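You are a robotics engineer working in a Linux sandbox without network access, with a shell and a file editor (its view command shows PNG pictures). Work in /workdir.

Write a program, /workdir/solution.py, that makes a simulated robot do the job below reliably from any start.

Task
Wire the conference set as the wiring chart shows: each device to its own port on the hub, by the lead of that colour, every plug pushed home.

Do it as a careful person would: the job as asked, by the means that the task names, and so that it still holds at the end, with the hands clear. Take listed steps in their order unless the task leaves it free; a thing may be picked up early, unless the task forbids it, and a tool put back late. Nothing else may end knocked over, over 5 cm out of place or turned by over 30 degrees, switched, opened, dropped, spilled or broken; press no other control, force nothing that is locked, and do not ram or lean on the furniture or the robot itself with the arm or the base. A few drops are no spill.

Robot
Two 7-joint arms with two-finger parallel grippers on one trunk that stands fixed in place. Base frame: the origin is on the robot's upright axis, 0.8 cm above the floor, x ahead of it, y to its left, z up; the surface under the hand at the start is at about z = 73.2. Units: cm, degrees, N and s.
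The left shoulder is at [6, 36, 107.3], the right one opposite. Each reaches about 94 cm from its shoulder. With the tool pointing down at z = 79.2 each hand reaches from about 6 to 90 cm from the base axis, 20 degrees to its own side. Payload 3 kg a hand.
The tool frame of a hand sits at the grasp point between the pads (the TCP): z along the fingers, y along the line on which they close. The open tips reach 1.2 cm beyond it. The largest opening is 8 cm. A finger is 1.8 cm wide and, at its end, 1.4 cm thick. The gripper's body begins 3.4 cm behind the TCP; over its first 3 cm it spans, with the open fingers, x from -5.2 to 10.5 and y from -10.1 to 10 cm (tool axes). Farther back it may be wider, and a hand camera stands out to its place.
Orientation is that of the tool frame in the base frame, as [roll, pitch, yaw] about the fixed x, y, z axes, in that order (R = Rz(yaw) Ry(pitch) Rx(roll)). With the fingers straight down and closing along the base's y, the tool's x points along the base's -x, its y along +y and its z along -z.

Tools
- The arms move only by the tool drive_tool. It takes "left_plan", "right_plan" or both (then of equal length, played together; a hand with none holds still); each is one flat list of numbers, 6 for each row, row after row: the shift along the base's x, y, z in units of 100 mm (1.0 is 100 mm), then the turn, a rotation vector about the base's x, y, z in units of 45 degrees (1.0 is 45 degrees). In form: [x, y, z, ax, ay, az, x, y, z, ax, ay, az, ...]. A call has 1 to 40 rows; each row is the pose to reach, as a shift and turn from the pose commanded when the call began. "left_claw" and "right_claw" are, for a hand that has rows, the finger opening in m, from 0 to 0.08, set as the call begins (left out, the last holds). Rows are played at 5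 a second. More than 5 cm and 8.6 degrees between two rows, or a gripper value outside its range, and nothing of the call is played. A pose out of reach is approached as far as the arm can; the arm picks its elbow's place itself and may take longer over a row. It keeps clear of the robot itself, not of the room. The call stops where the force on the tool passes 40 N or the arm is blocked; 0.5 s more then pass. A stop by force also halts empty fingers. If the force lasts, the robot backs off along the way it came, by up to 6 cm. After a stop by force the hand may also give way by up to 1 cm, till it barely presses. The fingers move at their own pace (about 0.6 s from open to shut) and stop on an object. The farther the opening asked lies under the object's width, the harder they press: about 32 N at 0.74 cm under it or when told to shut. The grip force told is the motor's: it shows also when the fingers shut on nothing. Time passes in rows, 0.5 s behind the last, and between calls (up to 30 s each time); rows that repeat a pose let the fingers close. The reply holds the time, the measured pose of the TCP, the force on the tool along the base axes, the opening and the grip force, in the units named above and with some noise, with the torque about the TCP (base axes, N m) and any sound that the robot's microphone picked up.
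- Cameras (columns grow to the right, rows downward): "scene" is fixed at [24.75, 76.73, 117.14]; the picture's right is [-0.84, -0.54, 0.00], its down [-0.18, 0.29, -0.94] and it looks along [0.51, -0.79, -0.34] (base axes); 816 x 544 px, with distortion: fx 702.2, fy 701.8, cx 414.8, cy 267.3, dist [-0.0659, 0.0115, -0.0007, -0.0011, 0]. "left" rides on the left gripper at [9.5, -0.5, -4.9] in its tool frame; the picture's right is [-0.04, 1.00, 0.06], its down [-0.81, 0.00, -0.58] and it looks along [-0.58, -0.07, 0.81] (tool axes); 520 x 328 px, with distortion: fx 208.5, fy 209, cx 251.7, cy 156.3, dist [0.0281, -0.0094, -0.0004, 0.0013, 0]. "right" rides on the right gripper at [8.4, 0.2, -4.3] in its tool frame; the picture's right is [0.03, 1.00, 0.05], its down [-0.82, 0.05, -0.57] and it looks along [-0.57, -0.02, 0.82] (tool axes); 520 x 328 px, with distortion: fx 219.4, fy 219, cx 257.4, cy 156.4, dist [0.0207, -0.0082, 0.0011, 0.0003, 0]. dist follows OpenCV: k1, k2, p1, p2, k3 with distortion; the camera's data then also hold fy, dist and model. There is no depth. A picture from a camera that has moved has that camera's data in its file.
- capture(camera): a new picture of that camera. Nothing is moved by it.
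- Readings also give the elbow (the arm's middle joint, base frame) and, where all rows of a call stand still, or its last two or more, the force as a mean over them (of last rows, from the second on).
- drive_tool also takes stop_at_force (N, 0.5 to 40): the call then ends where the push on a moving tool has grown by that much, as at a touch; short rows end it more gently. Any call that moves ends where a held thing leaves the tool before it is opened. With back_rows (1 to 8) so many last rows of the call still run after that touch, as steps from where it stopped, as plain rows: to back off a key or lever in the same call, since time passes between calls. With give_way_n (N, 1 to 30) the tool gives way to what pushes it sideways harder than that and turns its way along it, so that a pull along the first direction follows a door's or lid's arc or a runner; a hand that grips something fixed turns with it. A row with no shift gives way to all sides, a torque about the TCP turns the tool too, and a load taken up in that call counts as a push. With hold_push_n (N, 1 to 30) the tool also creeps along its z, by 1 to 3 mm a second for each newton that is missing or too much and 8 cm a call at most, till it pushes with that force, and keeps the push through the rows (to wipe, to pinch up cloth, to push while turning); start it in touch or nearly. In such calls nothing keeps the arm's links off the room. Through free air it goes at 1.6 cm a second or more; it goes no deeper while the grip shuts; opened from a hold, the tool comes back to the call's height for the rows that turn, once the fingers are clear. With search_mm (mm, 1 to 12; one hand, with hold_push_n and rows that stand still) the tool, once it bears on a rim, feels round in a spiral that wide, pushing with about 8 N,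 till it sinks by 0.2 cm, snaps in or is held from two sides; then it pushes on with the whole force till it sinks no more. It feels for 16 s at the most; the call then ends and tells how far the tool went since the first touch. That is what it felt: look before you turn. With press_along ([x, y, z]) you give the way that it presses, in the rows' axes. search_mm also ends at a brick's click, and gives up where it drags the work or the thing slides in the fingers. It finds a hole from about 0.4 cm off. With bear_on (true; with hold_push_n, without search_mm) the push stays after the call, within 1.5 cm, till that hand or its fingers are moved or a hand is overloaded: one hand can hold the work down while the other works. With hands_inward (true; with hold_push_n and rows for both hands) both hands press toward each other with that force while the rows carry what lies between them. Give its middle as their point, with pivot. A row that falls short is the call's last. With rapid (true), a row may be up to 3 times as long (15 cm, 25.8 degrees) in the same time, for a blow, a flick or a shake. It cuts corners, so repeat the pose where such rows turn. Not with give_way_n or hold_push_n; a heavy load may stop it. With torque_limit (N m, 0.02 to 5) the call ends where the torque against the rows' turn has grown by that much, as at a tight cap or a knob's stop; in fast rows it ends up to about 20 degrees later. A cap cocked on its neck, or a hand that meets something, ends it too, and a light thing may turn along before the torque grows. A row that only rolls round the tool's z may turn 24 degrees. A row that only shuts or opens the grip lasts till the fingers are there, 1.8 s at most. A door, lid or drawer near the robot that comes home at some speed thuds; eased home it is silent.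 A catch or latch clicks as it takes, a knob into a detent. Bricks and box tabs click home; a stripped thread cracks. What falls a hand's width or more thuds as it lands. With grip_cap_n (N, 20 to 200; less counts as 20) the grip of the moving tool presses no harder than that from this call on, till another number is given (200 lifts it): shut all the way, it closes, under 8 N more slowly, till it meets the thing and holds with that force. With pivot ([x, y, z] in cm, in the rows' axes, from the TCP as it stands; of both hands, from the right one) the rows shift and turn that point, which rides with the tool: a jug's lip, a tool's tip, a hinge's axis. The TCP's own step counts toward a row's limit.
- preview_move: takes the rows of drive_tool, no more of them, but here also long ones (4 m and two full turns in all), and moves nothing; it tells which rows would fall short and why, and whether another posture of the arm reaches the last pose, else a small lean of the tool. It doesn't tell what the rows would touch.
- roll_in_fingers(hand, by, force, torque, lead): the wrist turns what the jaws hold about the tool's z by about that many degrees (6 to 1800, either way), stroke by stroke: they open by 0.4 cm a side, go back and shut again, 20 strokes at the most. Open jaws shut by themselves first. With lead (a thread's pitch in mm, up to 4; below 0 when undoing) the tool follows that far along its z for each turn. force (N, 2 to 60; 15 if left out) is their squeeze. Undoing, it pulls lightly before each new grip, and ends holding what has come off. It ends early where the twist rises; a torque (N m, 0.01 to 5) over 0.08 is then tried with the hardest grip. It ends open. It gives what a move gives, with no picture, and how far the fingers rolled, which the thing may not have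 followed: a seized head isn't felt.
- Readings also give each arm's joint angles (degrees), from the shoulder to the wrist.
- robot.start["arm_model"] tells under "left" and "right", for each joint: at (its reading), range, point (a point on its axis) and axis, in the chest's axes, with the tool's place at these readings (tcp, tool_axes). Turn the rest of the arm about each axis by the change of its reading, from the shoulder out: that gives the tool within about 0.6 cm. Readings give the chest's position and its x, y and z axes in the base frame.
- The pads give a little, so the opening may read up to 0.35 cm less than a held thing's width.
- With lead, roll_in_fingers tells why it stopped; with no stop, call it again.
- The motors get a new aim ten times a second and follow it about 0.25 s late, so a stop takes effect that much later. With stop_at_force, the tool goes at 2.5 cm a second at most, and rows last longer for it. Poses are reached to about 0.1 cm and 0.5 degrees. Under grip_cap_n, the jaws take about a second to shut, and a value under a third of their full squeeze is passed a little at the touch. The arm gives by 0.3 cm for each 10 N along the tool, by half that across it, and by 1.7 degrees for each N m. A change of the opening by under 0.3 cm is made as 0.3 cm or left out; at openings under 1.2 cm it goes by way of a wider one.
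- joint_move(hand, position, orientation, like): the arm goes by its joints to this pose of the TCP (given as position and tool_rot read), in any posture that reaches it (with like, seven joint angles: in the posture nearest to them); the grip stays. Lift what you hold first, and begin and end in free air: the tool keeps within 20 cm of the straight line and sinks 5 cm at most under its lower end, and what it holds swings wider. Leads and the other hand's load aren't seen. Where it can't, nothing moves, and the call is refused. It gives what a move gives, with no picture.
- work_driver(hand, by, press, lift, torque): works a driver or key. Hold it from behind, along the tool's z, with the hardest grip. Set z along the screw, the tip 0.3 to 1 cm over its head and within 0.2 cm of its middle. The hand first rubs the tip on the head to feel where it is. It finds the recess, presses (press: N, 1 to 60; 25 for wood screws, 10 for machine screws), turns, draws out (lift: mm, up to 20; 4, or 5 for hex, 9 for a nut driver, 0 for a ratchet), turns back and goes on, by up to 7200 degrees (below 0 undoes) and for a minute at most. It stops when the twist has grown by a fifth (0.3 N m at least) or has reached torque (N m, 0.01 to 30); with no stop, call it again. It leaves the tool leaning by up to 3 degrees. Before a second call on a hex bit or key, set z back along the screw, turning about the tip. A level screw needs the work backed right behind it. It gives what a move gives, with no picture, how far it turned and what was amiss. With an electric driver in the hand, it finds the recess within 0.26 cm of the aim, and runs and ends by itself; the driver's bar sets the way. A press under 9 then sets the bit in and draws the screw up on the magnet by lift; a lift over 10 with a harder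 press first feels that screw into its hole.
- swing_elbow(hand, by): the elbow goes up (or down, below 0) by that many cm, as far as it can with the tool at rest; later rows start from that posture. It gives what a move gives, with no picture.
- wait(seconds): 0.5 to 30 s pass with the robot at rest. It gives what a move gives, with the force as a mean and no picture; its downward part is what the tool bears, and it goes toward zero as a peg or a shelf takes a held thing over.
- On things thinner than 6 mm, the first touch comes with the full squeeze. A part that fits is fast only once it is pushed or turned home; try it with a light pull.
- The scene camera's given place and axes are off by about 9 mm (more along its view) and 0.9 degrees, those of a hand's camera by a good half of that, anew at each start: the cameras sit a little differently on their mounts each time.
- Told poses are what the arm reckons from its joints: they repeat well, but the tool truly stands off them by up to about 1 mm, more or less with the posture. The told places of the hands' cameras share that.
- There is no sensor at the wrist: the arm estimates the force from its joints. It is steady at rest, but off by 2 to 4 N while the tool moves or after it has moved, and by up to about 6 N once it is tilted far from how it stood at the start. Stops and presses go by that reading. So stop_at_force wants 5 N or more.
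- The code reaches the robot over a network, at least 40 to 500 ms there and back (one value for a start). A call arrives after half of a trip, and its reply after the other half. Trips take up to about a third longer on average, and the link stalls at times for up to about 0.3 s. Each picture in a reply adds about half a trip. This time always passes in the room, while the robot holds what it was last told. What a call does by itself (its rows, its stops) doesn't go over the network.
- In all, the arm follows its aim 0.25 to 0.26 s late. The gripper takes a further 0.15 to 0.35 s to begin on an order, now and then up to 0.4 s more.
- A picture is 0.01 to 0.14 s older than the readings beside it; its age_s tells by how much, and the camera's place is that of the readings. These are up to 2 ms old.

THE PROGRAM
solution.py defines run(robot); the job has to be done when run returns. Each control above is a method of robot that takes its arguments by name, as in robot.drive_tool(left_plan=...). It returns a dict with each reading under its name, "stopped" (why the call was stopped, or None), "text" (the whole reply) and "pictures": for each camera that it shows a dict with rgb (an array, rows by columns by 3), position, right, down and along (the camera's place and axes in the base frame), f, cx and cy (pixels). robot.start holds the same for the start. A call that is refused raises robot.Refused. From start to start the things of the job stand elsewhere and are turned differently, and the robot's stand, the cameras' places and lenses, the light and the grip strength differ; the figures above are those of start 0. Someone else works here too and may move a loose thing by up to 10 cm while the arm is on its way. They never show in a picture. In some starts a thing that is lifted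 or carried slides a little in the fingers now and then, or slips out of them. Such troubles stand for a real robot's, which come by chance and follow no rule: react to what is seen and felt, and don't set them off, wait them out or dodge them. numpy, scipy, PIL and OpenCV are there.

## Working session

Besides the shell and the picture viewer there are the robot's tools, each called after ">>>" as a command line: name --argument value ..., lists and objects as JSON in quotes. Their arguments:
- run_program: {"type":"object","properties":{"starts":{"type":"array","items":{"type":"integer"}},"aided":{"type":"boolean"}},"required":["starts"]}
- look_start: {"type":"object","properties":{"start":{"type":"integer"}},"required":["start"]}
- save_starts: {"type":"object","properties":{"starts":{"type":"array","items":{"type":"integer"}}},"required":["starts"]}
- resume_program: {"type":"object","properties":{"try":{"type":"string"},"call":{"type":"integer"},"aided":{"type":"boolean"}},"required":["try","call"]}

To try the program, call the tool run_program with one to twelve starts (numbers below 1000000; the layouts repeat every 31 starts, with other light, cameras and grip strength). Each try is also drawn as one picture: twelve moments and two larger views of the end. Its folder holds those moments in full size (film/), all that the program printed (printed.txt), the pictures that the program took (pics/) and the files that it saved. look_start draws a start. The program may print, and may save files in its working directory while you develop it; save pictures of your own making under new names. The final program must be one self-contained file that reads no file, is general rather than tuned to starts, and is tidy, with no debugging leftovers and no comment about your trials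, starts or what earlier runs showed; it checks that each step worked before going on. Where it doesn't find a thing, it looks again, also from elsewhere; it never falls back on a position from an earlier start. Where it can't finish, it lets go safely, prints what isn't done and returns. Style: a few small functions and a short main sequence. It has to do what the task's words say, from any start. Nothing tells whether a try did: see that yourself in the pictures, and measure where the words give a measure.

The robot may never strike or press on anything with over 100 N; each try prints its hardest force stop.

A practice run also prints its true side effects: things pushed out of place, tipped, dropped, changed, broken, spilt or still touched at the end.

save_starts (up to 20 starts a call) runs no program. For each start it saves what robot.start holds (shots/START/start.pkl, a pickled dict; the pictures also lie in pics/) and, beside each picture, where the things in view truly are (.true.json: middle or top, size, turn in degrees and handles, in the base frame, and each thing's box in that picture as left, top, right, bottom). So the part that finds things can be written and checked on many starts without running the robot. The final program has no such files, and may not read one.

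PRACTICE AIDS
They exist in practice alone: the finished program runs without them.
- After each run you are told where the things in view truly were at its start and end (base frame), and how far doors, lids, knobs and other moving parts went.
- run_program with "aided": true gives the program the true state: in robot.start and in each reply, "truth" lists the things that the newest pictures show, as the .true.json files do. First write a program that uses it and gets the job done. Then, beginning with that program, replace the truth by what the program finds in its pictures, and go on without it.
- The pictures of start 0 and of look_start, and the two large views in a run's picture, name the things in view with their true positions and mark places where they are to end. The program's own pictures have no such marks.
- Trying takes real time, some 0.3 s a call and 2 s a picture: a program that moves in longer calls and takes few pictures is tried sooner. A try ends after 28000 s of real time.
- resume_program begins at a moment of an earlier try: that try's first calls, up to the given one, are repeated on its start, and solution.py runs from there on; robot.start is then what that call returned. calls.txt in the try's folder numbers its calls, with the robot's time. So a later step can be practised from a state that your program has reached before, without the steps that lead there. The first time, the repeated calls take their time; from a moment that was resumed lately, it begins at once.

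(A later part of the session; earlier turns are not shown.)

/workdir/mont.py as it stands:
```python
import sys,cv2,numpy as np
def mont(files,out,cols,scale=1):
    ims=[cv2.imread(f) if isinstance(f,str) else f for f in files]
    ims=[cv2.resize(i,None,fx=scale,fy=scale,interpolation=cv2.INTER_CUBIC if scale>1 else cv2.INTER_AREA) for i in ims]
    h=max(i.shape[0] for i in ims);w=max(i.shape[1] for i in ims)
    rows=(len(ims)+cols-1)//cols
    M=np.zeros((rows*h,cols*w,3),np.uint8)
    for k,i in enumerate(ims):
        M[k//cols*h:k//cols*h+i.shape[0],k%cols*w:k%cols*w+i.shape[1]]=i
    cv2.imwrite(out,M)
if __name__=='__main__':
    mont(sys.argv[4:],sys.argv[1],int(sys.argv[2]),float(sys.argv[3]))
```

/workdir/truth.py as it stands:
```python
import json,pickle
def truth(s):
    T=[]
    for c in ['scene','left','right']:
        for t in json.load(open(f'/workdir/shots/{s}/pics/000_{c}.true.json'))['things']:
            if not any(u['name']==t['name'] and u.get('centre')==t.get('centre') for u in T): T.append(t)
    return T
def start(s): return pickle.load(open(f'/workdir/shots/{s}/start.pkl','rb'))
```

View /workdir/tmp/a.png

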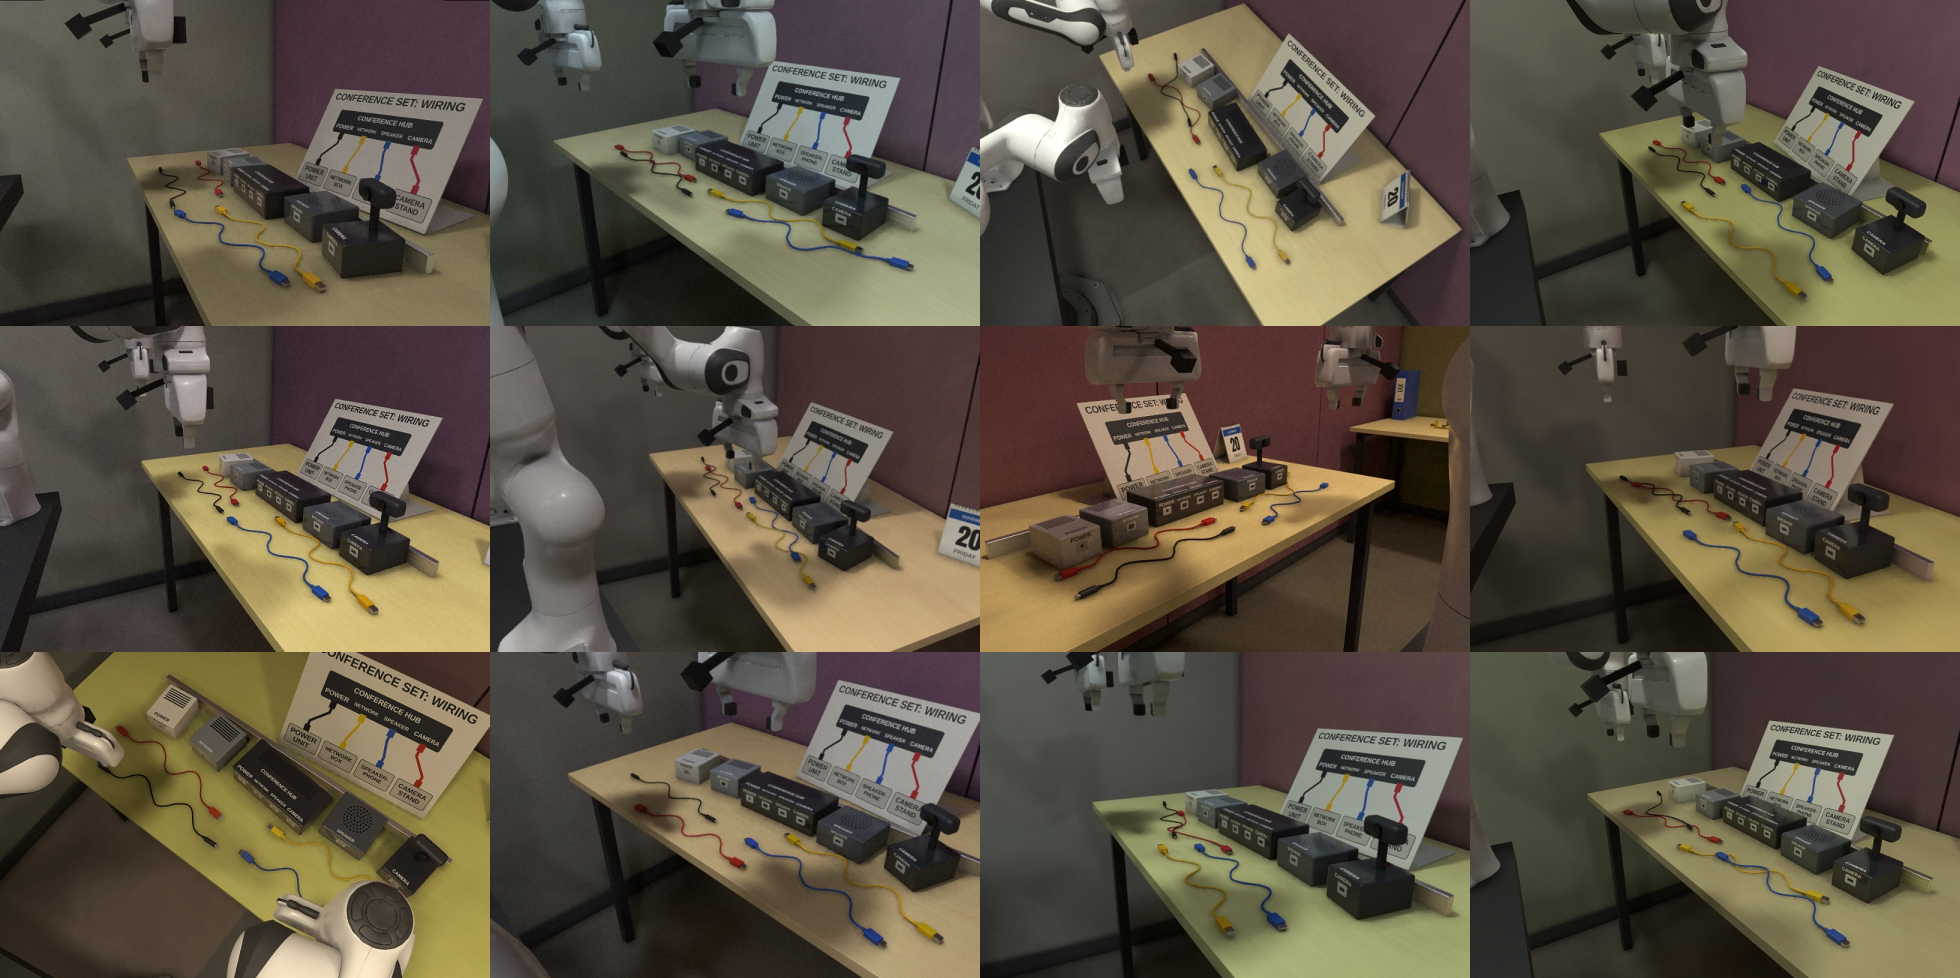

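View /workdir/tmp/b.png

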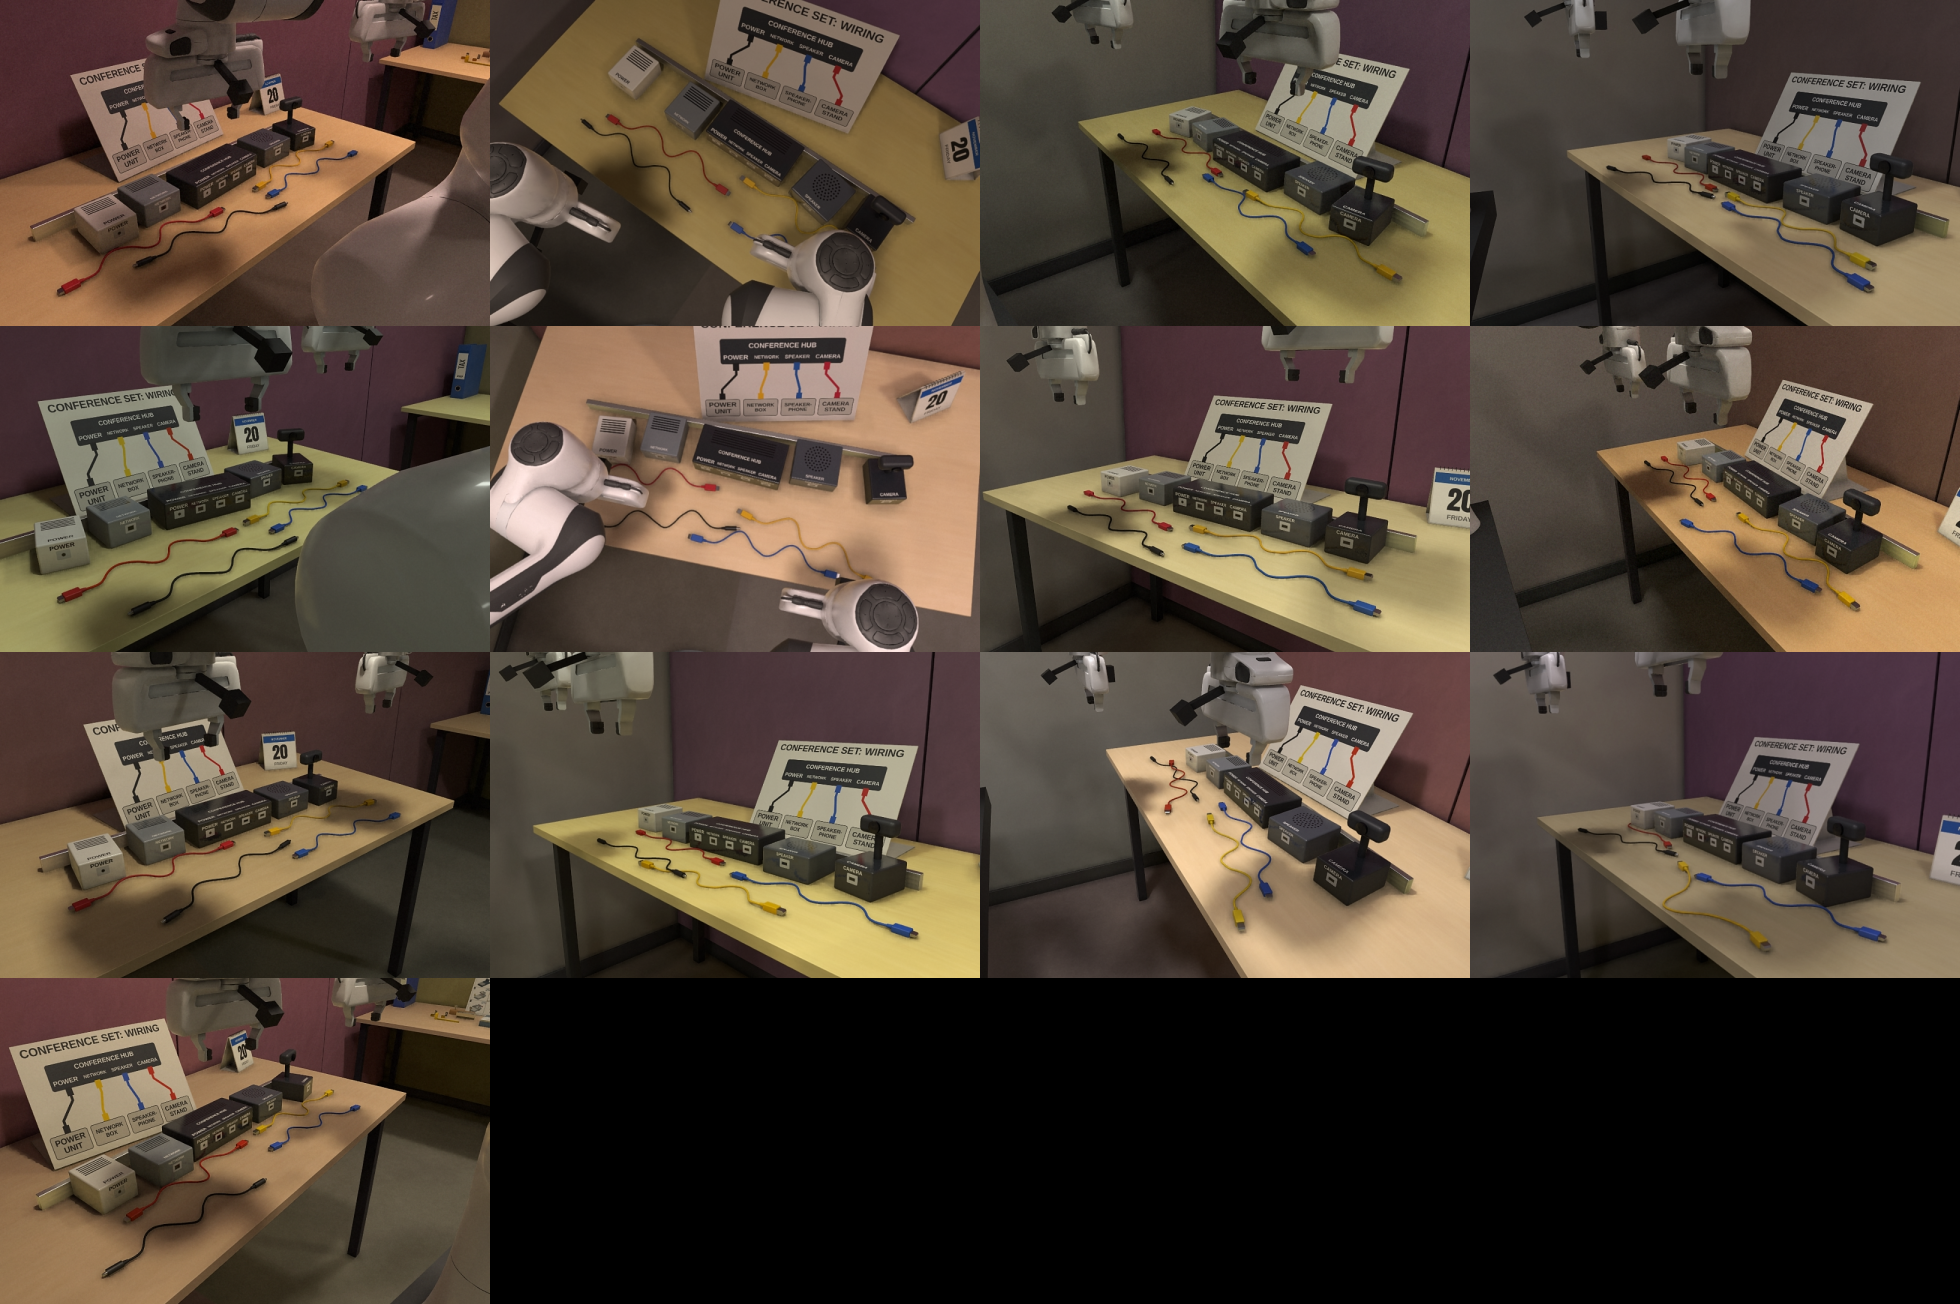

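```bash
cd /workdir; python3 -c "
from truth import *
import numpy as np
from scipy.spatial.transform import Rotation as Ro
np.set_printoptions(precision=2,suppress=True,linewidth=200)
for s in range(31):
    d=start(s)
    o=[]
    for h in ['left','right']:
        R=Ro.from_euler('xyz',d[h+'_tool_rot'],degrees=True).as_matrix();p=np.array(d[h+'_position']);c=d['pictures'][h]
        o.append('%s %s f%.0f k%.2f %s'%(R.T@(c['position']-p),R.T@c['along'],c['f'],c['dist'][0],c['rgb'].shape[:2] if c['rgb'].shape[0]!=328 else ''))
    print(s,*o,np.round(d['left_position']),np.round(d['right_position']),d['left_tool_rot'][2])
"
python3 -c "
from truth import *
for s in range(0,31):
    T=truth(s)
    print(s,' | '.join('%s %.0f %.0f %.1f %d'%(t['name'][:3],*t['centre'],t['yaw']) for t in sorted(T,key=lambda t:(t['name'],-t['centre'][1])) if 'plug' in t['name']))
"
```

```text
0 [ 9.43 -0.6  -4.92] [-0.58 -0.07  0.81] f208 k0.03  [ 8.32  0.13 -4.44] [-0.57 -0.02  0.82] f219 k0.02  [ 57.  22. 100.] [ 48. -24. 105.] 179.9
1 [ 8.46  0.42 -4.53] [-0.57  0.01  0.82] f219 k0.03  [ 8.76 -0.06 -4.62] [-0.59  0.04  0.81] f191 k0.06  [ 52.  26. 104.] [ 65. -17. 106.] -180.0
2 [ 8.41 -0.04 -4.75] [-0.61 -0.04  0.79] f165 k0.09  [ 9.03  0.45 -4.77] [-0.6  -0.06  0.8 ] f217 k0.03  [ 51.  39. 102.] [ 53. -13. 103.] 180.0
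3 [ 8.8   0.55 -4.64] [-0.59  0.04  0.81] f177 k0.09  [ 8.59  0.3  -4.53] [-0.59  0.06  0.81] f170 k0.07  [ 62.  31. 107.] [ 57. -28. 109.] -180.0
4 [ 8.44  0.52 -4.37] [-0.5   0.    0.86] f212 k0.05  [ 8.25 -0.69 -4.58] [-0.61 -0.04  0.79] f208 k0.07  [ 46.  40. 103.] [ 52.  -4. 105.] -180.0
5 [ 8.91 -0.12 -4.28] [-0.51  0.06  0.86] f200 k0.06  [ 8.78 -0.45 -4.63] [-0.5   0.06  0.86] f186 k0.02  [ 53.  44. 102.] [ 60. -17. 102.] 180.0
6 [ 9.26  0.3  -4.53] [-0.5   0.04  0.87] f179 k0.06  [ 8.5   0.23 -4.38] [-0.57 -0.04  0.82] f199 k0.02  [ 55.  20. 106.] [ 51. -27. 106.] 180.0
7 [ 9.26 -0.48 -4.87] [-0.6  -0.05  0.8 ] f200 k0.06  [ 8.71  0.02 -4.72] [-0.54 -0.03  0.84] f191 k0.07  [ 50.  15. 100.] [ 50. -29. 105.] 180.0
8 [ 8.15 -0.5  -4.33] [-0.58 -0.01  0.82] f200 k0.03  [ 8.35 -0.09 -4.5 ] [-0.55  0.02  0.83] f186 k0.06  [ 54.  38. 106.] [ 41.  -4. 109.] 180.0
9 [ 8.7  -0.54 -4.7 ] [-0.61  0.    0.79] f205 k0.02  [ 9.11  0.21 -4.48] [-0.6  -0.01  0.8 ] f189 k0.07  [ 53.  35. 105.] [ 48.  -4. 104.] -180.0
10 [ 8.56  0.04 -4.8 ] [-0.54  0.04  0.84] f232 k0.04  [ 8.77  0.27 -4.73] [-0.51 -0.03  0.86] f173 k0.07  [ 44.  38. 106.] [ 48.  -6. 102.] 179.9
11 [ 8.19  0.34 -4.46] [-0.58 -0.06  0.81] f185 k0.03  [ 9.17 -0.48 -4.74] [-0.57 -0.07  0.82] f195 k0.03  [ 50.  21. 109.] [ 50. -26. 101.] -180.0
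12 [ 9.26 -0.09 -4.72] [-0.53  0.05  0.84] f231 k0.04  [ 8.57 -0.04 -4.55] [-0.58 -0.03  0.81] f211 k0.02  [ 58.  38. 103.] [ 48.  -5. 101.] 180.0
13 [ 9.07 -0.69 -4.69] [-0.55  0.01  0.83] f211 k0.05  [ 9.08 -0.   -4.85] [-0.49 -0.06  0.87] f221 k0.02  [ 45.  29. 101.] [ 66. -18. 105.] -180.0
14 [ 8.87 -0.29 -4.32] [-0.56  0.01  0.83] f183 k0.05  [ 8.64  0.25 -4.87] [-0.53 -0.04  0.85] f221 k0.08  [ 60.  23. 105.] [ 48. -33. 104.] 180.0
15 [ 8.7  -0.56 -4.43] [-0.56 -0.03  0.83] f171 k0.05  [ 8.67  0.38 -4.57] [-0.57  0.07  0.82] f208 k0.08  [ 48.  18. 101.] [ 52. -19. 111.] 179.9
16 [ 8.95 -0.68 -4.62] [-0.58 -0.03  0.81] f216 k0.07  [ 8.43 -0.2  -4.44] [-0.63  0.01  0.78] f197 k0.09  [ 48.  22. 107.] [ 48. -21. 106.] 179.9
17 [ 8.83 -0.13 -4.65] [-0.52 -0.06  0.85] f175 k0.08  [ 8.96  0.5  -4.84] [-0.55  0.04  0.83] f208 k0.08  [ 46.  43. 101.] [ 41.  -5. 108.] 180.0
18 [ 8.99 -0.45 -4.7 ] [-0.59  0.01  0.8 ] f204 k0.08  [ 9.46  0.41 -4.91] [-0.61 -0.04  0.79] f202 k0.03  [ 49.  35. 106.] [ 53. -12. 110.] 179.9
19 [ 8.3  -0.32 -4.51] [-0.54  0.06  0.84] f198 k0.09  [ 8.53  0.45 -4.87] [-0.6  -0.06  0.8 ] f193 k0.09  [ 48.  19. 107.] [ 57. -22. 103.] 179.9
20 [ 8.66  0.34 -4.48] [-0.54 -0.03  0.84] f175 k0.06  [ 8.66 -0.21 -4.53] [-0.54  0.03  0.84] f198 k0.07  [ 56.  12. 108.] [ 56. -36. 107.] -180.0
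21 [ 8.92 -0.73 -4.86] [-0.62 -0.    0.78] f206 k0.06  [ 9.06 -0.35 -4.88] [-0.62  0.06  0.78] f194 k0.09  [ 39.  37. 106.] [ 54.   4. 104.] 180.0
22 [ 8.75  0.32 -4.55] [-0.59  0.06  0.8 ] f185 k0.04  [ 8.51 -0.12 -4.62] [-0.49  0.04  0.87] f193 k0.09  [ 43.  29. 108.] [ 66. -18. 109.] 180.0
23 [ 9.07  0.01 -4.53] [-0.54 -0.02  0.84] f186 k0.09  [ 8.35 -0.25 -4.61] [-0.63 -0.02  0.78] f201 k0.06  [ 62.  19. 101.] [ 49. -29. 106.] -179.9
24 [ 9.05 -0.6  -4.74] [-0.62 -0.01  0.79] f191 k0.02  [ 9.24 -0.55 -4.84] [-0.49  0.02  0.87] f190 k0.02  [ 48.  25. 104.] [ 66. -21. 109.] 180.0
25 [ 8.39  0.17 -4.32] [-0.63 -0.01  0.78] f190 k0.06  [ 9.02 -0.58 -4.87] [-0.51 -0.01  0.86] f170 k0.09  [ 53.  27. 105.] [ 51. -14. 107.] 180.0
26 [ 9.18 -0.74 -4.56] [-0.54 -0.06  0.84] f205 k0.03  [ 9.24 -0.21 -4.85] [-0.5   0.05  0.86] f201 k0.07  [ 60.  25. 107.] [ 55. -30. 106.] -179.9
27 [ 8.88 -0.05 -4.81] [-0.62  0.04  0.78] f227 k0.02  [ 8.91 -0.16 -4.72] [-0.55 -0.05  0.83] f214 k0.04  [ 47.  38. 110.] [ 41.  -6. 106.] -180.0
28 [ 8.34 -0.2  -4.7 ] [-0.54  0.02  0.84] f203 k0.04  [ 9.32  0.37 -4.82] [-0.58 -0.02  0.81] f210 k0.04  [ 47.  20. 102.] [ 61. -25. 102.] -180.0
29 [ 8.89 -0.14 -4.77] [-0.51 -0.05  0.86] f209 k0.05  [ 8.86 -0.23 -4.62] [-0.58  0.06  0.81] f219 k0.09  [ 49.  23. 109.] [ 55. -24. 111.] 179.9
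30 [ 9.3  -0.28 -4.85] [-0.55  0.02  0.83] f195 k0.09  [ 8.45  0.53 -4.66] [-0.6  -0.04  0.8 ] f186 k0.04  [ 50.  44. 107.] [ 52.   4. 106.] -179.8
0 bla 69 31 73.8 -2 | bla 67 -4 73.8 178 | blu 60 3 73.7 -13 | blu 52 -31 73.7 167 | red 81 42 73.7 -8 | red 76 7 73.7 172 | yel 72 -5 73.8 -8 | yel 67 -40 73.8 172
1 bla 58 50 74.3 2 | bla 60 15 74.3 -178 | blu 62 -0 74.3 3 | blu 64 -35 74.3 -177 | red 67 46 74.3 4 | red 69 11 74.3 -176 | yel 73 3 74.4 13 | yel 81 -31 74.4 -167
2 bla 52 55 73.8 17 | bla 62 22 73.8 -163 | blu 72 14 73.7 -15 | blu 62 -20 73.7 175 | red 66 56 73.7 2 | red 67 21 73.7 -178 | yel 58 11 73.8 12 | yel 71 -21 73.8 -158
3 bla 61 37 75.0 2 | bla 66 1 75.0 -179 | blu 58 -5 75.0 -1 | blu 58 -40 75.0 179 | red 68 36 75.0 -13 | red 56 4 75.0 166 | yel 70 -8 75.1 -9 | yel 64 -43 75.1 171
4 bla 52 47 74.8 22 | bla 65 14 74.8 -158 | blu 59 3 74.7 32 | blu 78 -26 74.7 -148 | red 58 55 74.7 14 | red 66 21 74.8 -168 | yel 73 6 74.8 23 | yel 87 -27 74.8 -157
5 bla 62 48 74.3 4 | bla 65 14 74.3 -176 | blu 66 5 74.3 20 | blu 78 -28 74.3 -160 | red 74 61 74.3 -8 | red 69 27 74.3 172 | yel 74 6 74.4 15 | yel 82 -28 74.4 -165
6 bla 59 38 74.1 -3 | bla 57 3 74.1 177 | blu 58 -4 74.1 16 | blu 67 -38 74.1 -164 | red 73 43 74.1 -4 | red 70 8 74.1 176 | yel 67 -5 74.2 7 | yel 72 -40 74.2 -173
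7 bla 72 30 73.8 -12 | bla 66 -4 73.8 170 | blu 65 -20 73.7 7 | blu 70 -55 73.7 -173 | red 75 36 73.7 -4 | red 72 2 73.7 175 | yel 70 -10 73.8 -1 | yel 69 -46 73.8 179
8 bla 77 67 73.7 -9 | bla 71 32 73.7 171 | blu 65 11 73.6 9 | blu 71 -23 73.6 -171 | red 64 59 73.6 11 | red 71 24 73.6 -169 | yel 73 9 73.7 12 | yel 81 -25 73.7 -168
9 bla 59 54 75.0 6 | bla 62 19 75.0 -174 | blu 72 15 74.9 -9 | blu 66 -19 74.9 171 | red 63 58 74.9 9 | red 68 23 74.9 -171 | yel 54 16 75.0 8 | yel 59 -19 75.0 -172
10 bla 56 55 74.0 8 | bla 61 20 74.0 -172 | blu 63 12 74.0 10 | blu 69 -22 74.0 -170 | red 66 59 74.0 1 | red 67 24 74.0 -179 | yel 74 8 74.1 1 | yel 75 -28 74.1 -179
11 bla 80 43 74.4 -24 | bla 66 12 74.4 164 | blu 73 0 74.3 -24 | blu 62 -33 74.3 160 | red 76 33 74.3 -13 | red 67 -0 74.3 165 | yel 66 -10 74.4 -11 | yel 58 -43 74.4 163
12 bla 58 52 73.9 6 | bla 61 18 73.9 -174 | blu 59 6 73.9 12 | blu 67 -28 73.9 -168 | red 66 52 73.9 3 | red 68 17 73.9 -177 | yel 70 3 74.0 22 | yel 83 -30 74.0 -158
13 bla 49 47 73.8 22 | bla 61 14 73.8 -160 | blu 60 -0 73.8 18 | blu 70 -33 73.8 -162 | red 52 39 73.8 28 | red 69 9 73.8 -150 | yel 71 1 73.9 3 | yel 77 -34 73.9 -171
14 bla 67 33 75.1 -10 | bla 61 -1 75.1 170 | blu 61 -11 75.1 -15 | blu 52 -45 75.1 165 | red 78 34 75.1 -18 | red 68 1 75.1 162 | yel 70 -15 75.2 -13 | yel 62 -49 75.2 167
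15 bla 64 45 74.8 2 | bla 65 10 74.8 -178 | blu 65 -5 74.8 -7 | blu 61 -40 74.8 173 | red 55 26 74.8 4 | red 58 -8 74.8 -176 | yel 73 -11 74.9 -9 | yel 69 -46 74.9 173
16 bla 73 44 74.7 -16 | bla 63 10 74.7 164 | blu 65 -2 74.7 -6 | blu 61 -36 74.7 174 | red 73 29 74.7 -5 | red 70 -6 74.7 175 | yel 57 1 74.8 -5 | yel 54 -34 74.8 175
17 bla 67 68 74.2 -7 | bla 62 33 74.2 173 | blu 61 13 74.3 5 | blu 63 -22 74.1 -177 | red 51 54 74.1 23 | red 64 22 74.1 -157 | yel 55 21 74.2 22 | yel 68 -11 74.2 -158
18 bla 56 46 75.6 2 | bla 57 11 75.6 -178 | blu 62 9 75.5 9 | blu 68 -25 75.5 -171 | red 57 60 75.5 10 | red 63 26 75.5 -170 | yel 67 10 75.6 16 | yel 77 -24 75.6 -164
19 bla 70 41 74.2 -14 | bla 62 7 74.2 166 | blu 62 -7 74.1 -8 | blu 57 -42 74.1 172 | red 74 35 74.1 -7 | red 70 1 74.1 173 | yel 74 -5 74.2 -10 | yel 68 -39 74.2 170
20 bla 70 34 74.5 -13 | bla 62 -0 74.5 167 | blu 70 -7 74.4 -12 | blu 62 -41 74.4 168 | red 80 28 74.4 -11 | red 73 -6 74.4 169 | yel 70 -20 74.5 -7 | yel 66 -56 74.5 173
21 bla 46 59 73.9 29 | bla 63 28 73.9 -151 | blu 65 20 73.9 8 | blu 70 -15 73.9 -172 | red 58 67 73.9 13 | red 66 33 73.9 -167 | yel 68 25 74.0 10 | yel 74 -10 74.0 -170
22 bla 54 38 75.4 4 | bla 56 3 75.4 -176 | blu 62 1 75.3 7 | blu 66 -33 75.3 -173 | red 65 46 75.3 4 | red 67 11 75.3 -176 | yel 69 3 75.4 5 | yel 72 -32 75.4 -175
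23 bla 58 29 74.1 12 | bla 65 -6 74.1 -168 | blu 60 2 74.1 -3 | blu 58 -33 74.1 177 | red 70 37 74.1 6 | red 74 2 74.1 -174 | yel 69 -9 74.2 -16 | yel 59 -43 74.2 164
24 bla 54 41 74.8 1 | bla 55 6 74.8 -179 | blu 61 2 74.7 8 | blu 66 -32 74.7 -172 | red 64 50 74.7 1 | red 64 15 74.7 -179 | yel 69 8 74.8 11 | yel 76 -26 74.8 -169
25 bla 66 47 74.9 -1 | bla 65 12 74.9 179 | blu 57 4 74.8 12 | blu 64 -30 74.8 -168 | red 73 48 74.8 -7 | red 70 13 74.8 175 | yel 70 -2 74.9 -5 | yel 67 -37 74.9 175
26 bla 66 26 74.1 0 | bla 66 -9 74.1 180 | blu 60 -8 74.1 -14 | blu 51 -42 74.1 166 | red 82 35 74.1 -9 | red 76 0 74.1 171 | yel 72 -12 74.2 -18 | yel 61 -46 74.2 162
27 bla 59 45 74.0 5 | bla 62 10 74.0 -175 | blu 71 1 74.0 7 | blu 75 -34 74.0 -173 | red 71 46 74.0 3 | red 73 11 74.0 -177 | yel 59 20 74.1 10 | yel 65 -15 74.1 -170
28 bla 70 48 74.6 1 | bla 70 13 74.6 174 | blu 74 4 74.6 -15 | blu 65 -30 74.6 165 | red 74 41 74.6 -23 | red 61 10 74.6 155 | yel 68 -0 74.7 -19 | yel 57 -34 74.7 161
29 bla 61 39 75.0 17 | bla 71 6 75.0 -163 | blu 68 -12 74.9 12 | blu 75 -47 74.9 -166 | red 84 46 74.9 -17 | red 74 12 74.9 163 | yel 68 -4 75.0 -14 | yel 60 -38 75.0 166
30 bla 49 69 74.5 6 | bla 53 34 74.5 -174 | blu 62 20 74.4 3 | blu 64 -15 74.4 -177 | red 60 60 74.4 14 | red 68 26 74.4 -166 | yel 72 17 74.5 9 | yel 77 -18 74.5 -171
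```

```bash
cd /workdir; cat > base.py <<'E'
import pickle, time
import numpy as np, cv2
from scipy.spatial.transform import Rotation as Ro
np.set_printoptions(precision=2,suppress=True,linewidth=200)
DOWN=np.diag([-1.,1,-1])
def ori(yaw=0,lean=0,roll=0):
    # lean>0: fingers point forward
    return Ro.from_euler('z',yaw,degrees=True).as_matrix()@Ro.from_euler('x',roll,degrees=True).as_matrix()@Ro.from_euler('y',-lean,degrees=True).as_matrix()@DOWN
class Bot:
    def __init__(s,robot):
        s.r=robot; s.last=robot.start; s.log=[]
    def pose(s,h):
        return np.array(s.last[h+'_position']),Ro.from_euler('xyz',s.last[h+'_tool_rot'],degrees=True).as_matrix()
    def go(s,h,p,R=None,step=3.5,claw=None,hold=0,**kw):
        p0,R0=s.pose(h)
        d=np.array(p,float)-p0
        w=Ro.from_matrix(R@R0.T).as_rotvec(degrees=True) if R is not None else np.zeros(3)
        n=int(max(1,np.ceil(np.linalg.norm(d)/step),np.ceil(np.linalg.norm(w)/8)))
        rows=[np.r_[d/10,w/45]*min(1,(i+1)/n) for i in range(n+hold)]
        if claw is not None: kw[h+'_claw']=claw/100
        s.last=s.r.drive_tool(**{h+'_plan':[float(v) for v in np.ravel(rows)]},**kw)
        s.say(h,'go %s'%np.array(p,float))
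        return s.last
    def say(s,h,m=''):
        L=s.last
        print(m,'t',L['time'],L[h+'_position'],L[h+'_tool_rot'],'F',L[h+'_wrist_force'],'gap',L[h+'_finger_gap'],L[h+'_gripper_force'],L['stopped'],list(L['pictures']))
    def snap(s,c,tag=''):
        r=s.r.capture(camera=c); s.log.append((tag,c,r)); return r
    def save(s):
        pickle.dump(s.log,open('log.pkl','wb'))
E
cat > ex1.py <<'E'
def run(robot):
    b=Bot(robot)
    print(robot.start.get('truth'))
    r=b.go('left',[62,20,92],ori(0,-20)); print(r['text']); print(r.keys())
    r=b.snap('left'); print(r['text']); print(r.keys()); print(r.get('truth'))
    b.go('left',[76,36,80],ori(-8)); b.snap('left')
    b.go('left',[80,36,78],ori(-8)); b.snap('left'); b.snap('scene')
    b.go('left',[76,20,80],ori(-8)); b.snap('left')
    b.go('left',[79,20,78],ori(-8)); b.snap('left')
    b.go('left',[70,4,80],ori(-11)); b.snap('left')
    b.go('left',[74,3,78],ori(-11)); b.snap('left')
    b.go('left',[68,31,80],ori(0,-25)); b.snap('left')
    b.go('left',[68,31,79],ori(-90,0)); b.snap('left')
    b.go('left',[68,31,86],ori(-90,0))
    b.go('left',[80,39,86],ori(-98,0))
    b.go('left',[80,39,78],ori(-98,0),claw=3); b.snap('left')
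    b.go('left',[80,39,86],ori(-98,0))
    b.go('left',[60,39,100],ori(0,0),claw=0); b.snap('left')
    b.go('right',[66,-3,88],ori(-98,0),claw=3)
    b.go('right',[71,-8,78],ori(-98,0)); b.snap('right')
    b.go('right',[71,-8,86],ori(-98,0))
    b.go('right',[66,-5,86],ori(0,-20))
    b.go('right',[66,-5,77],ori(0,-20),claw=8); b.snap('right')
    b.go('right',[70,-16,78],ori(-11,0)); b.snap('right')
    b.go('right',[68,-29,78],ori(-20,0)); b.snap('right')
    b.go('right',[54,-27,77],ori(0,-20)); b.snap('right')
    b.go('right',[53,-27,76],ori(77,0)); b.snap('right'); b.snap('scene')
    b.go('right',[53,-27,96],ori(0,0))
    b.save()
E
cat base.py ex1.py > solution.py
```

```text
(no output)
```

>>> run_program --starts '[0]' --aided true

```text
start 0: the program ran to its end; ended at 67 s after 43 calls; force stops 0; side effects: none; picture: runs/003_start0/film.png
truly, at the start (base frame, cm): yellow lead middle [71.4, -23.1, 73.4]; yellow plug middle [71.8, -5.3, 73.8], turned -8.0 degrees; yellow plug middle [66.9, -40.2, 73.8], turned 172.0 degrees; black lead middle [70.2, 13.5, 73.4]; black plug middle [68.8, 31.1, 73.8], turned -2.0 degrees; black plug middle [67.4, -3.9, 73.8], turned 178.0 degrees; red lead middle [80.1, 24.3, 73.4]; red plug middle [81.0, 41.9, 73.7], turned -8.0 degrees; red plug middle [76.0, 7.3, 73.7], turned 172.0 degrees; blue lead middle [58.3, -14.2, 73.4]; blue plug middle [60.1, 3.3, 73.7], turned -13.0 degrees; blue plug middle [52.4, -30.8, 73.7], turned 167.0 degrees; network box middle [88.6, 19.1, 76.3], turned -96.0 degrees; conference hub middle [84.0, 0.9, 76.5], turned -101.0 degrees; power unit middle [89.5, 34.6, 76.3], turned -98.0 degrees; camera stand middle [79.3, -33.6, 80.4], turned -113.0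 degrees
truly, at the end (base frame, cm): yellow lead middle [71.4, -23.1, 73.4]; yellow plug middle [71.8, -5.3, 73.8], turned -8.0 degrees; yellow plug middle [66.9, -40.2, 73.8], turned 172.0 degrees; black lead middle [70.2, 13.5, 73.4]; black plug middle [68.8, 31.1, 73.8], turned -2.0 degrees; black plug middle [67.4, -3.9, 73.8], turned 178.0 degrees; red lead middle [80.1, 24.3, 73.4]; red plug middle [81.0, 41.9, 73.7], turned -8.0 degrees; red plug middle [76.0, 7.3, 73.7], turned 172.0 degrees; blue lead middle [58.3, -14.2, 73.4]; blue plug middle [60.1, 3.3, 73.7], turned -13.0 degrees; blue plug middle [52.4, -30.8, 73.7], turned 167.0 degrees; camera stand middle [79.3, -33.6, 80.4], turned -113.0 degrees; speakerphone middle [82.4, -19.5, 76.2], turned -98.0 degrees; power unit middle [89.5, 34.6, 76.3], turned -98.0 degrees; network box middle [88.6, 19.1, 76.3], turned -96.0 degrees
.2, 87.6]}]
go [76. 36. 80.] t 5.7 [76.03, 35.96, 79.99] [-179.9, 0.1, 172.3] F [1.7, -0.3, -0.7] gap 8.0 0.2 None []
go [80. 36. 78.] t 8.3 [80.01, 35.98, 77.97] [-179.9, 0.1, 171.8] F [1.3, -1.2, -0.9] gap 8.0 0.0 None []
go [76. 20. 80.] t 11.5 [76.01, 20.07, 79.94] [179.7, -0.3, 171.9] F [0.7, 0.0, 0.0] gap 8.0 0.0 None []
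go [79. 20. 78.] t 13.4 [78.99, 20.01, 78.09] [-179.8, 0.1, 171.8] F [0.1, 0.2, -1.2] gap 8.0 0.0 None []
go [70.  4. 80.] t 16.2 [69.97, 3.99, 79.99] [-179.8, -0.1, 169.2] F [0.5, 0.2, -0.2] gap 8.0 0.1 None []
go [74.  3. 78.] t 18.2 [74.02, 2.95, 77.93] [179.7, 0.1, 169.2] F [0.8, -0.9, -0.2] gap 8.0 0.0 None []
go [68. 31. 80.] t 21.5 [68.0, 31.08, 80.09] [-179.8, -24.8, 179.5] F [0.2, -1.1, 0.7] gap 8.0 0.2 None []
go [68. 31. 79.] t 26.1 [68.03, 30.95, 78.79] [-179.9, -0.4, 90.5] F [0.1, 0.9, 0.6] gap 8.0 0.1 None []
go [68. 31. 86.] t 28.9 [68.03, 30.97, 86.14] [179.9, 0.0, 90.0] F [0.0, -0.2, -2.2] gap 8.0 0.0 None []
go [80. 39. 86.] t 30.8 [79.93, 39.07, 85.97] [-179.7, 0.4, 81.7] F [-0.4, -0.2, -1.2] gap 8.0 0.1 None []
go [80. 39. 78.] t 32.5 [80.02, 38.99, 78.02] [179.6, -0.3, 81.9] F [-0.8, -1.5, -0.6] gap 2.98 0.0 None []
go [80. 39. 86.] t 34.8 [79.98, 39.01, 86.05] [-179.9, 0.1, 82.3] F [-1.1, 0.4, -1.2] gap 2.98 0.0 None []
go [ 60.  39. 100.] t 38.2 [60.04, 38.95, 99.87] [-179.9, 0.2, -179.9] F [1.9, -0.7, 0.4] gap 0.0 25.2 None []
go [66. -3. 88.] t 42.5 [65.94, -2.95, 88.0] [-179.8, 0.0, 82.2] F [-2.3, 1.1, -2.2] gap 2.98 0.1 None []
go [71. -8. 78.] t 44.4 [71.05, -8.02, 77.98] [-179.8, 0.0, 81.8] F [-1.7, -0.6, -2.2] gap 2.98 0.1 None []
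go [71. -8. 86.] t 46.5 [70.98, -8.03, 85.95] [179.5, 0.2, 81.8] F [-0.8, -0.3, -0.9] gap 2.98 0.1 None []
go [66. -5. 86.] t 50.0 [65.97, -5.0, 86.02] [-180.0, -20.0, -179.8] F [-0.7, 0.3, -1.7] gap 2.98 0.1 None []
go [66. -5. 77.] t 52.0 [66.02, -5.0, 77.07] [-179.9, -20.2, 180.0] F [-1.2, 0.1, -2.4] gap 7.97 0.0 None []
go [ 70. -16.  78.] t 54.4 [70.05, -16.04, 77.96] [179.6, 0.0, 169.0] F [-2.1, 0.2, -0.5] gap 7.97 0.1 None []
go [ 68. -29.  78.] t 56.6 [67.95, -28.93, 78.01] [-180.0, 0.0, 160.4] F [-2.0, 1.9, -1.5] gap 7.97 0.1 None []
go [ 54. -27.  77.] t 59.2 [53.96, -27.06, 77.02] [-179.5, -19.8, 179.5] F [-1.3, -0.7, -1.1] gap 7.97 0.0 None []
go [ 53. -27.  76.] t 62.7 [53.04, -26.98, 75.99] [-179.7, -0.1, -102.8] F [-1.4, 1.4, 0.0] gap 7.97 0.0 None []
go [ 53. -27.  96.] t 66.8 [53.02, -26.97, 95.92] [179.8, -0.1, 179.8] F [-0.9, -0.6, -1.3] gap 7.97 0.1 None []
```

```bash
cd /workdir; ls runs/003_start0 runs/003_start0/pics | head -80; cut -c1-700 runs/003_start0/printed.txt | head -60; cat runs/003_start0/calls.txt | head -8 | cut -c1-200; python3 mont.py tmp/a.png 2 1.8 $(ls runs/003_start0/pics/*left.png | head -9|tail -8)
```

```text
runs/003_start0:
calls.txt
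film
film.png
log.pkl
pics
printed.txt
solution.py

runs/003_start0/pics:
000_left.json
000_left.png
000_right.json
000_right.png
000_scene.json
000_scene.png
002_left.json
002_left.png
005_left.json
005_left.png
007_left.json
007_left.png
008_scene.json
008_scene.png
010_left.json
010_left.png
012_left.json
012_left.png
015_left.json
015_left.png
017_left.json
017_left.png
020_left.json
020_left.png
022_left.json
022_left.png
027_left.json
027_left.png
031_left.json
031_left.png
035_right.json
035_right.png
040_right.json
040_right.png
042_right.json
042_right.png
045_right.json
045_right.png
047_right.json
047_right.png
050_right.json
050_right.png
051_scene.json
051_scene.png
[{'name': 'yellow lead', 'centre': [71.4, -23.1, 73.4], 'corners': [[71.5, -7.7, 73.8], [71.5, -7.7, 73.8], [67.2, -37.8, 73.8], [67.2, -37.8, 73.8]], 'top_z': 73.8}, {'name': 'yellow plug', 'centre': [71.8, -5.3, 73.8], 'size': [1.5, 1.3, 5.3], 'yaw': -8.0, 'tilt': 90, 'foot_top_z': [73.2, 74.5]}, {'name': 'yellow plug', 'centre': [66.9, -40.2, 73.8], 'size': [1.5, 1.3, 5.3], 'yaw': 172.0, 'tilt': 90, 'foot_top_z': [73.2, 74.5]}, {'name': 'black lead', 'centre': [70.2, 13.5, 73.4], 'corners': [[68.7, 28.8, 73.8], [68.7, 28.8, 73.8], [67.5, -1.6, 73.8], [67.5, -1.6, 73.8]], 'top_z': 73.8}, {'name': 'black plug', 'centre': [68.8, 31.1, 73.8], 'size': [1.2, 1.2, 5.0], 'yaw': -2.0, 'tilt': 90, 
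go [62. 20. 92.] t 2.1 [61.97, 20.05, 92.08] [179.9, -20.0, -180.0] F [-0.2, -0.7, -1.2] gap 8.0 0.0 None []
time: 2.1
left_position: [61.97, 20.05, 92.08]
left_tool_rot: [179.9, -20.0, -180.0]
left_wrist_force: [-0.2, -0.7, -1.2]
left_torque: [0.11, 0.03, -0.11]
left_finger_gap: 8.0
left_gripper_force: 0.0
left_joint angles: [9.0, 26.7, 6.1, 101.8, 2.3, 71.0, 13.8]
left_elbow: [27.1, 31.71, 131.8]
right_position: [48.17, -23.54, 104.85]
right_tool_rot: [-180.0, 0.0, 180.0]
right_wrist_force: [-1.0, -0.6, -0.4]
right_torque: [0.07, -0.14, 0.04]
right_finger_gap: 8.0
right_gripper_force: 0.0
right_joint angles: [8.2, -17.2, 7.9, 140.6, 2.8, 56.5, 14.2]
right_elbow: [4.3, -35.12, 139.89]
left joints allow a turn about the tool's z of: [260.0, -110.0]
chest position: [0.03, -0.01, 107.31]
chest axes: [[1.0, 0.0, -0.0001], [0.0, 1.0, 0.0], [0.0001, 0.0, 1.0]]
dict_keys(['stopped', 'text', 'time', 'left_position', 'left_tool_rot', 'left_wrist_force', 'left_torque', 'left_finger_gap', 'left_gripper_force', 'left_joint angles', 'left_elbow', 'right_position', 'right_tool_rot', 'right_wrist_force', 'right_torque', 'right_finger_gap', 'right_gripper_force', 'right_joint angles', 'right_elbow', "left joints allow a turn about the tool's z of", 'chest position', 'chest axes', 'truth', 'pictures'])
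taken
dict_keys(['stopped', 'text', 'taken', 'truth', 'pictures'])
[{'name': 'yellow lead', 'centre': [71.4, -23.1, 73.4], 'corners': [[71.5, -7.7, 73.8], [71.5, -7.7, 73.8], [67.2, -37.8, 73.8], [67.2, -37.8, 73.8]], 'top_z': 73.8}, {'name': 'yellow plug', 'centre': [71.8, -5.3, 73.8], 'size': [1.5, 1.3, 5.3], 'yaw': -8.0, 'tilt': 90, 'foot_top_z': [73.2, 74.5]}, {'name': 'yellow plug', 'centre': [66.9, -40.2, 73.8], 'size': [1.5, 1.3, 5.3], 'yaw': 172.0, 'tilt': 90, 'foot_top_z': [73.2, 74.5]}, {'name': 'black lead', 'centre': [70.2, 13.5, 73.4], 'corners': [[68.7, 28.8, 73.8], [68.7, 28.8, 73.8], [67.5, -1.6, 73.8], [67.5, -1.6, 73.8]], 'top_z': 73.8}, {'name': 'black plug', 'centre': [68.8, 31.1, 73.8], 'size': [1.2, 1.2, 5.0], 'yaw': -2.0, 'tilt': 90, 
go [76. 36. 80.] t 5.7 [76.03, 35.96, 79.99] [-179.9, 0.1, 172.3] F [1.7, -0.3, -0.7] gap 8.0 0.2 None []
go [80. 36. 78.] t 8.3 [80.01, 35.98, 77.97] [-179.9, 0.1, 171.8] F [1.3, -1.2, -0.9] gap 8.0 0.0 None []
go [76. 20. 80.] t 11.5 [76.01, 20.07, 79.94] [179.7, -0.3, 171.9] F [0.7, 0.0, 0.0] gap 8.0 0.0 None []
go [79. 20. 78.] t 13.4 [78.99, 20.01, 78.09] [-179.8, 0.1, 171.8] F [0.1, 0.2, -1.2] gap 8.0 0.0 None []
go [70.  4. 80.] t 16.2 [69.97, 3.99, 79.99] [-179.8, -0.1, 169.2] F [0.5, 0.2, -0.2] gap 8.0 0.1 None []
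go [74.  3. 78.] t 18.2 [74.02, 2.95, 77.93] [179.7, 0.1, 169.2] F [0.8, -0.9, -0.2] gap 8.0 0.0 None []
go [68. 31. 80.] t 21.5 [68.0, 31.08, 80.09] [-179.8, -24.8, 179.5] F [0.2, -1.1, 0.7] gap 8.0 0.2 None []
go [68. 31. 79.] t 26.1 [68.03, 30.95, 78.79] [-179.9, -0.4, 90.5] F [0.1, 0.9, 0.6] gap 8.0 0.1 None []
go [68. 31. 86.] t 28.9 [68.03, 30.97, 86.14] [179.9, 0.0, 90.0] F [0.0, -0.2, -2.2] gap 8.0 0.0 None []
go [80. 39. 86.] t 30.8 [79.93, 39.07, 85.97] [-179.7, 0.4, 81.7] F [-0.4, -0.2, -1.2] gap 8.0 0.1 None []
go [80. 39. 78.] t 32.5 [80.02, 38.99, 78.02] [179.6, -0.3, 81.9] F [-0.8, -1.5, -0.6] gap 2.98 0.0 None []
go [80. 39. 86.] t 34.8 [79.98, 39.01, 86.05] [-179.9, 0.1, 82.3] F [-1.1, 0.4, -1.2] gap 2.98 0.0 None []
go [ 60.  39. 100.] t 38.2 [60.04, 38.95, 99.87] [-179.9, 0.2, -179.9] F [1.9, -0.7, 0.4] gap 0.0 25.2 None []
go [66. -3. 88.] t 42.5 [65.94, -2.95, 88.0] [-179.8, 0.0, 82.2] F [-2.3, 1.1, -2.2] gap 2.98 0.1 None []
go [71. -8. 78.] t 44.4 [71.05, -8.02, 77.98] [-179.8, 0.0, 81.8] F [-1.7, -0.6, -2.2] gap 2.98 0.1 None []
go [71. -8. 86.] t 46.5 [70.98, -8.03, 85.95] [179.5, 0.2, 81.8] F [-0.8, -0.3, -0.9] gap 2.98 0.1 None []
go [66. -5. 86.] t 50.0 [65.97, -5.0, 86.02] [-180.0, -20.0, -179.8] F [-0.7, 0.3, -1.7] gap 2.98 0.1 None []
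go [66. -5. 77.] t 52.0 [66.02, -5.0, 77.07] [-179.9, -20.2, 180.0] F [-1.2, 0.1, -2.4] gap 7.97 0.0 None []
go [ 70. -16.  78.] t 54.4 [70.05, -16.04, 77.96] [179.6, 0.0, 169.0] F [-2.1, 0.2, -0.5] gap 7.97 0.1 None []
go [ 68. -29.  78.] t 56.6 [67.95, -28.93, 78.01] [-180.0, 0.0, 160.4] F [-2.0, 1.9, -1.5] gap 7.97 0.1 None []
go [ 54. -27.  77.] t 59.2 [53.96, -27.06, 77.02] [-179.5, -19.8, 179.5] F [-1.3, -0.7, -1.1] gap 7.97 0.0 None []
go [ 53. -27.  76.] t 62.7 [53.04, -26.98, 75.99] [-179.7, -0.1, -102.8] F [-1.4, 1.4, 0.0] gap 7.97 0.0 None []
go [ 53. -27.  96.] t 66.8 [53.02, -26.97, 95.92] [179.8, -0.1, 179.8] F [-0.9, -0.6, -1.3] gap 7.97 0.1 None []
1 2.1 s drive_tool
2 2.4 s capture
3 5.7 s drive_tool
4 6.1 s capture
5 8.3 s drive_tool
6 8.7 s capture
7 9.3 s capture
8 11.5 s drive_tool
```

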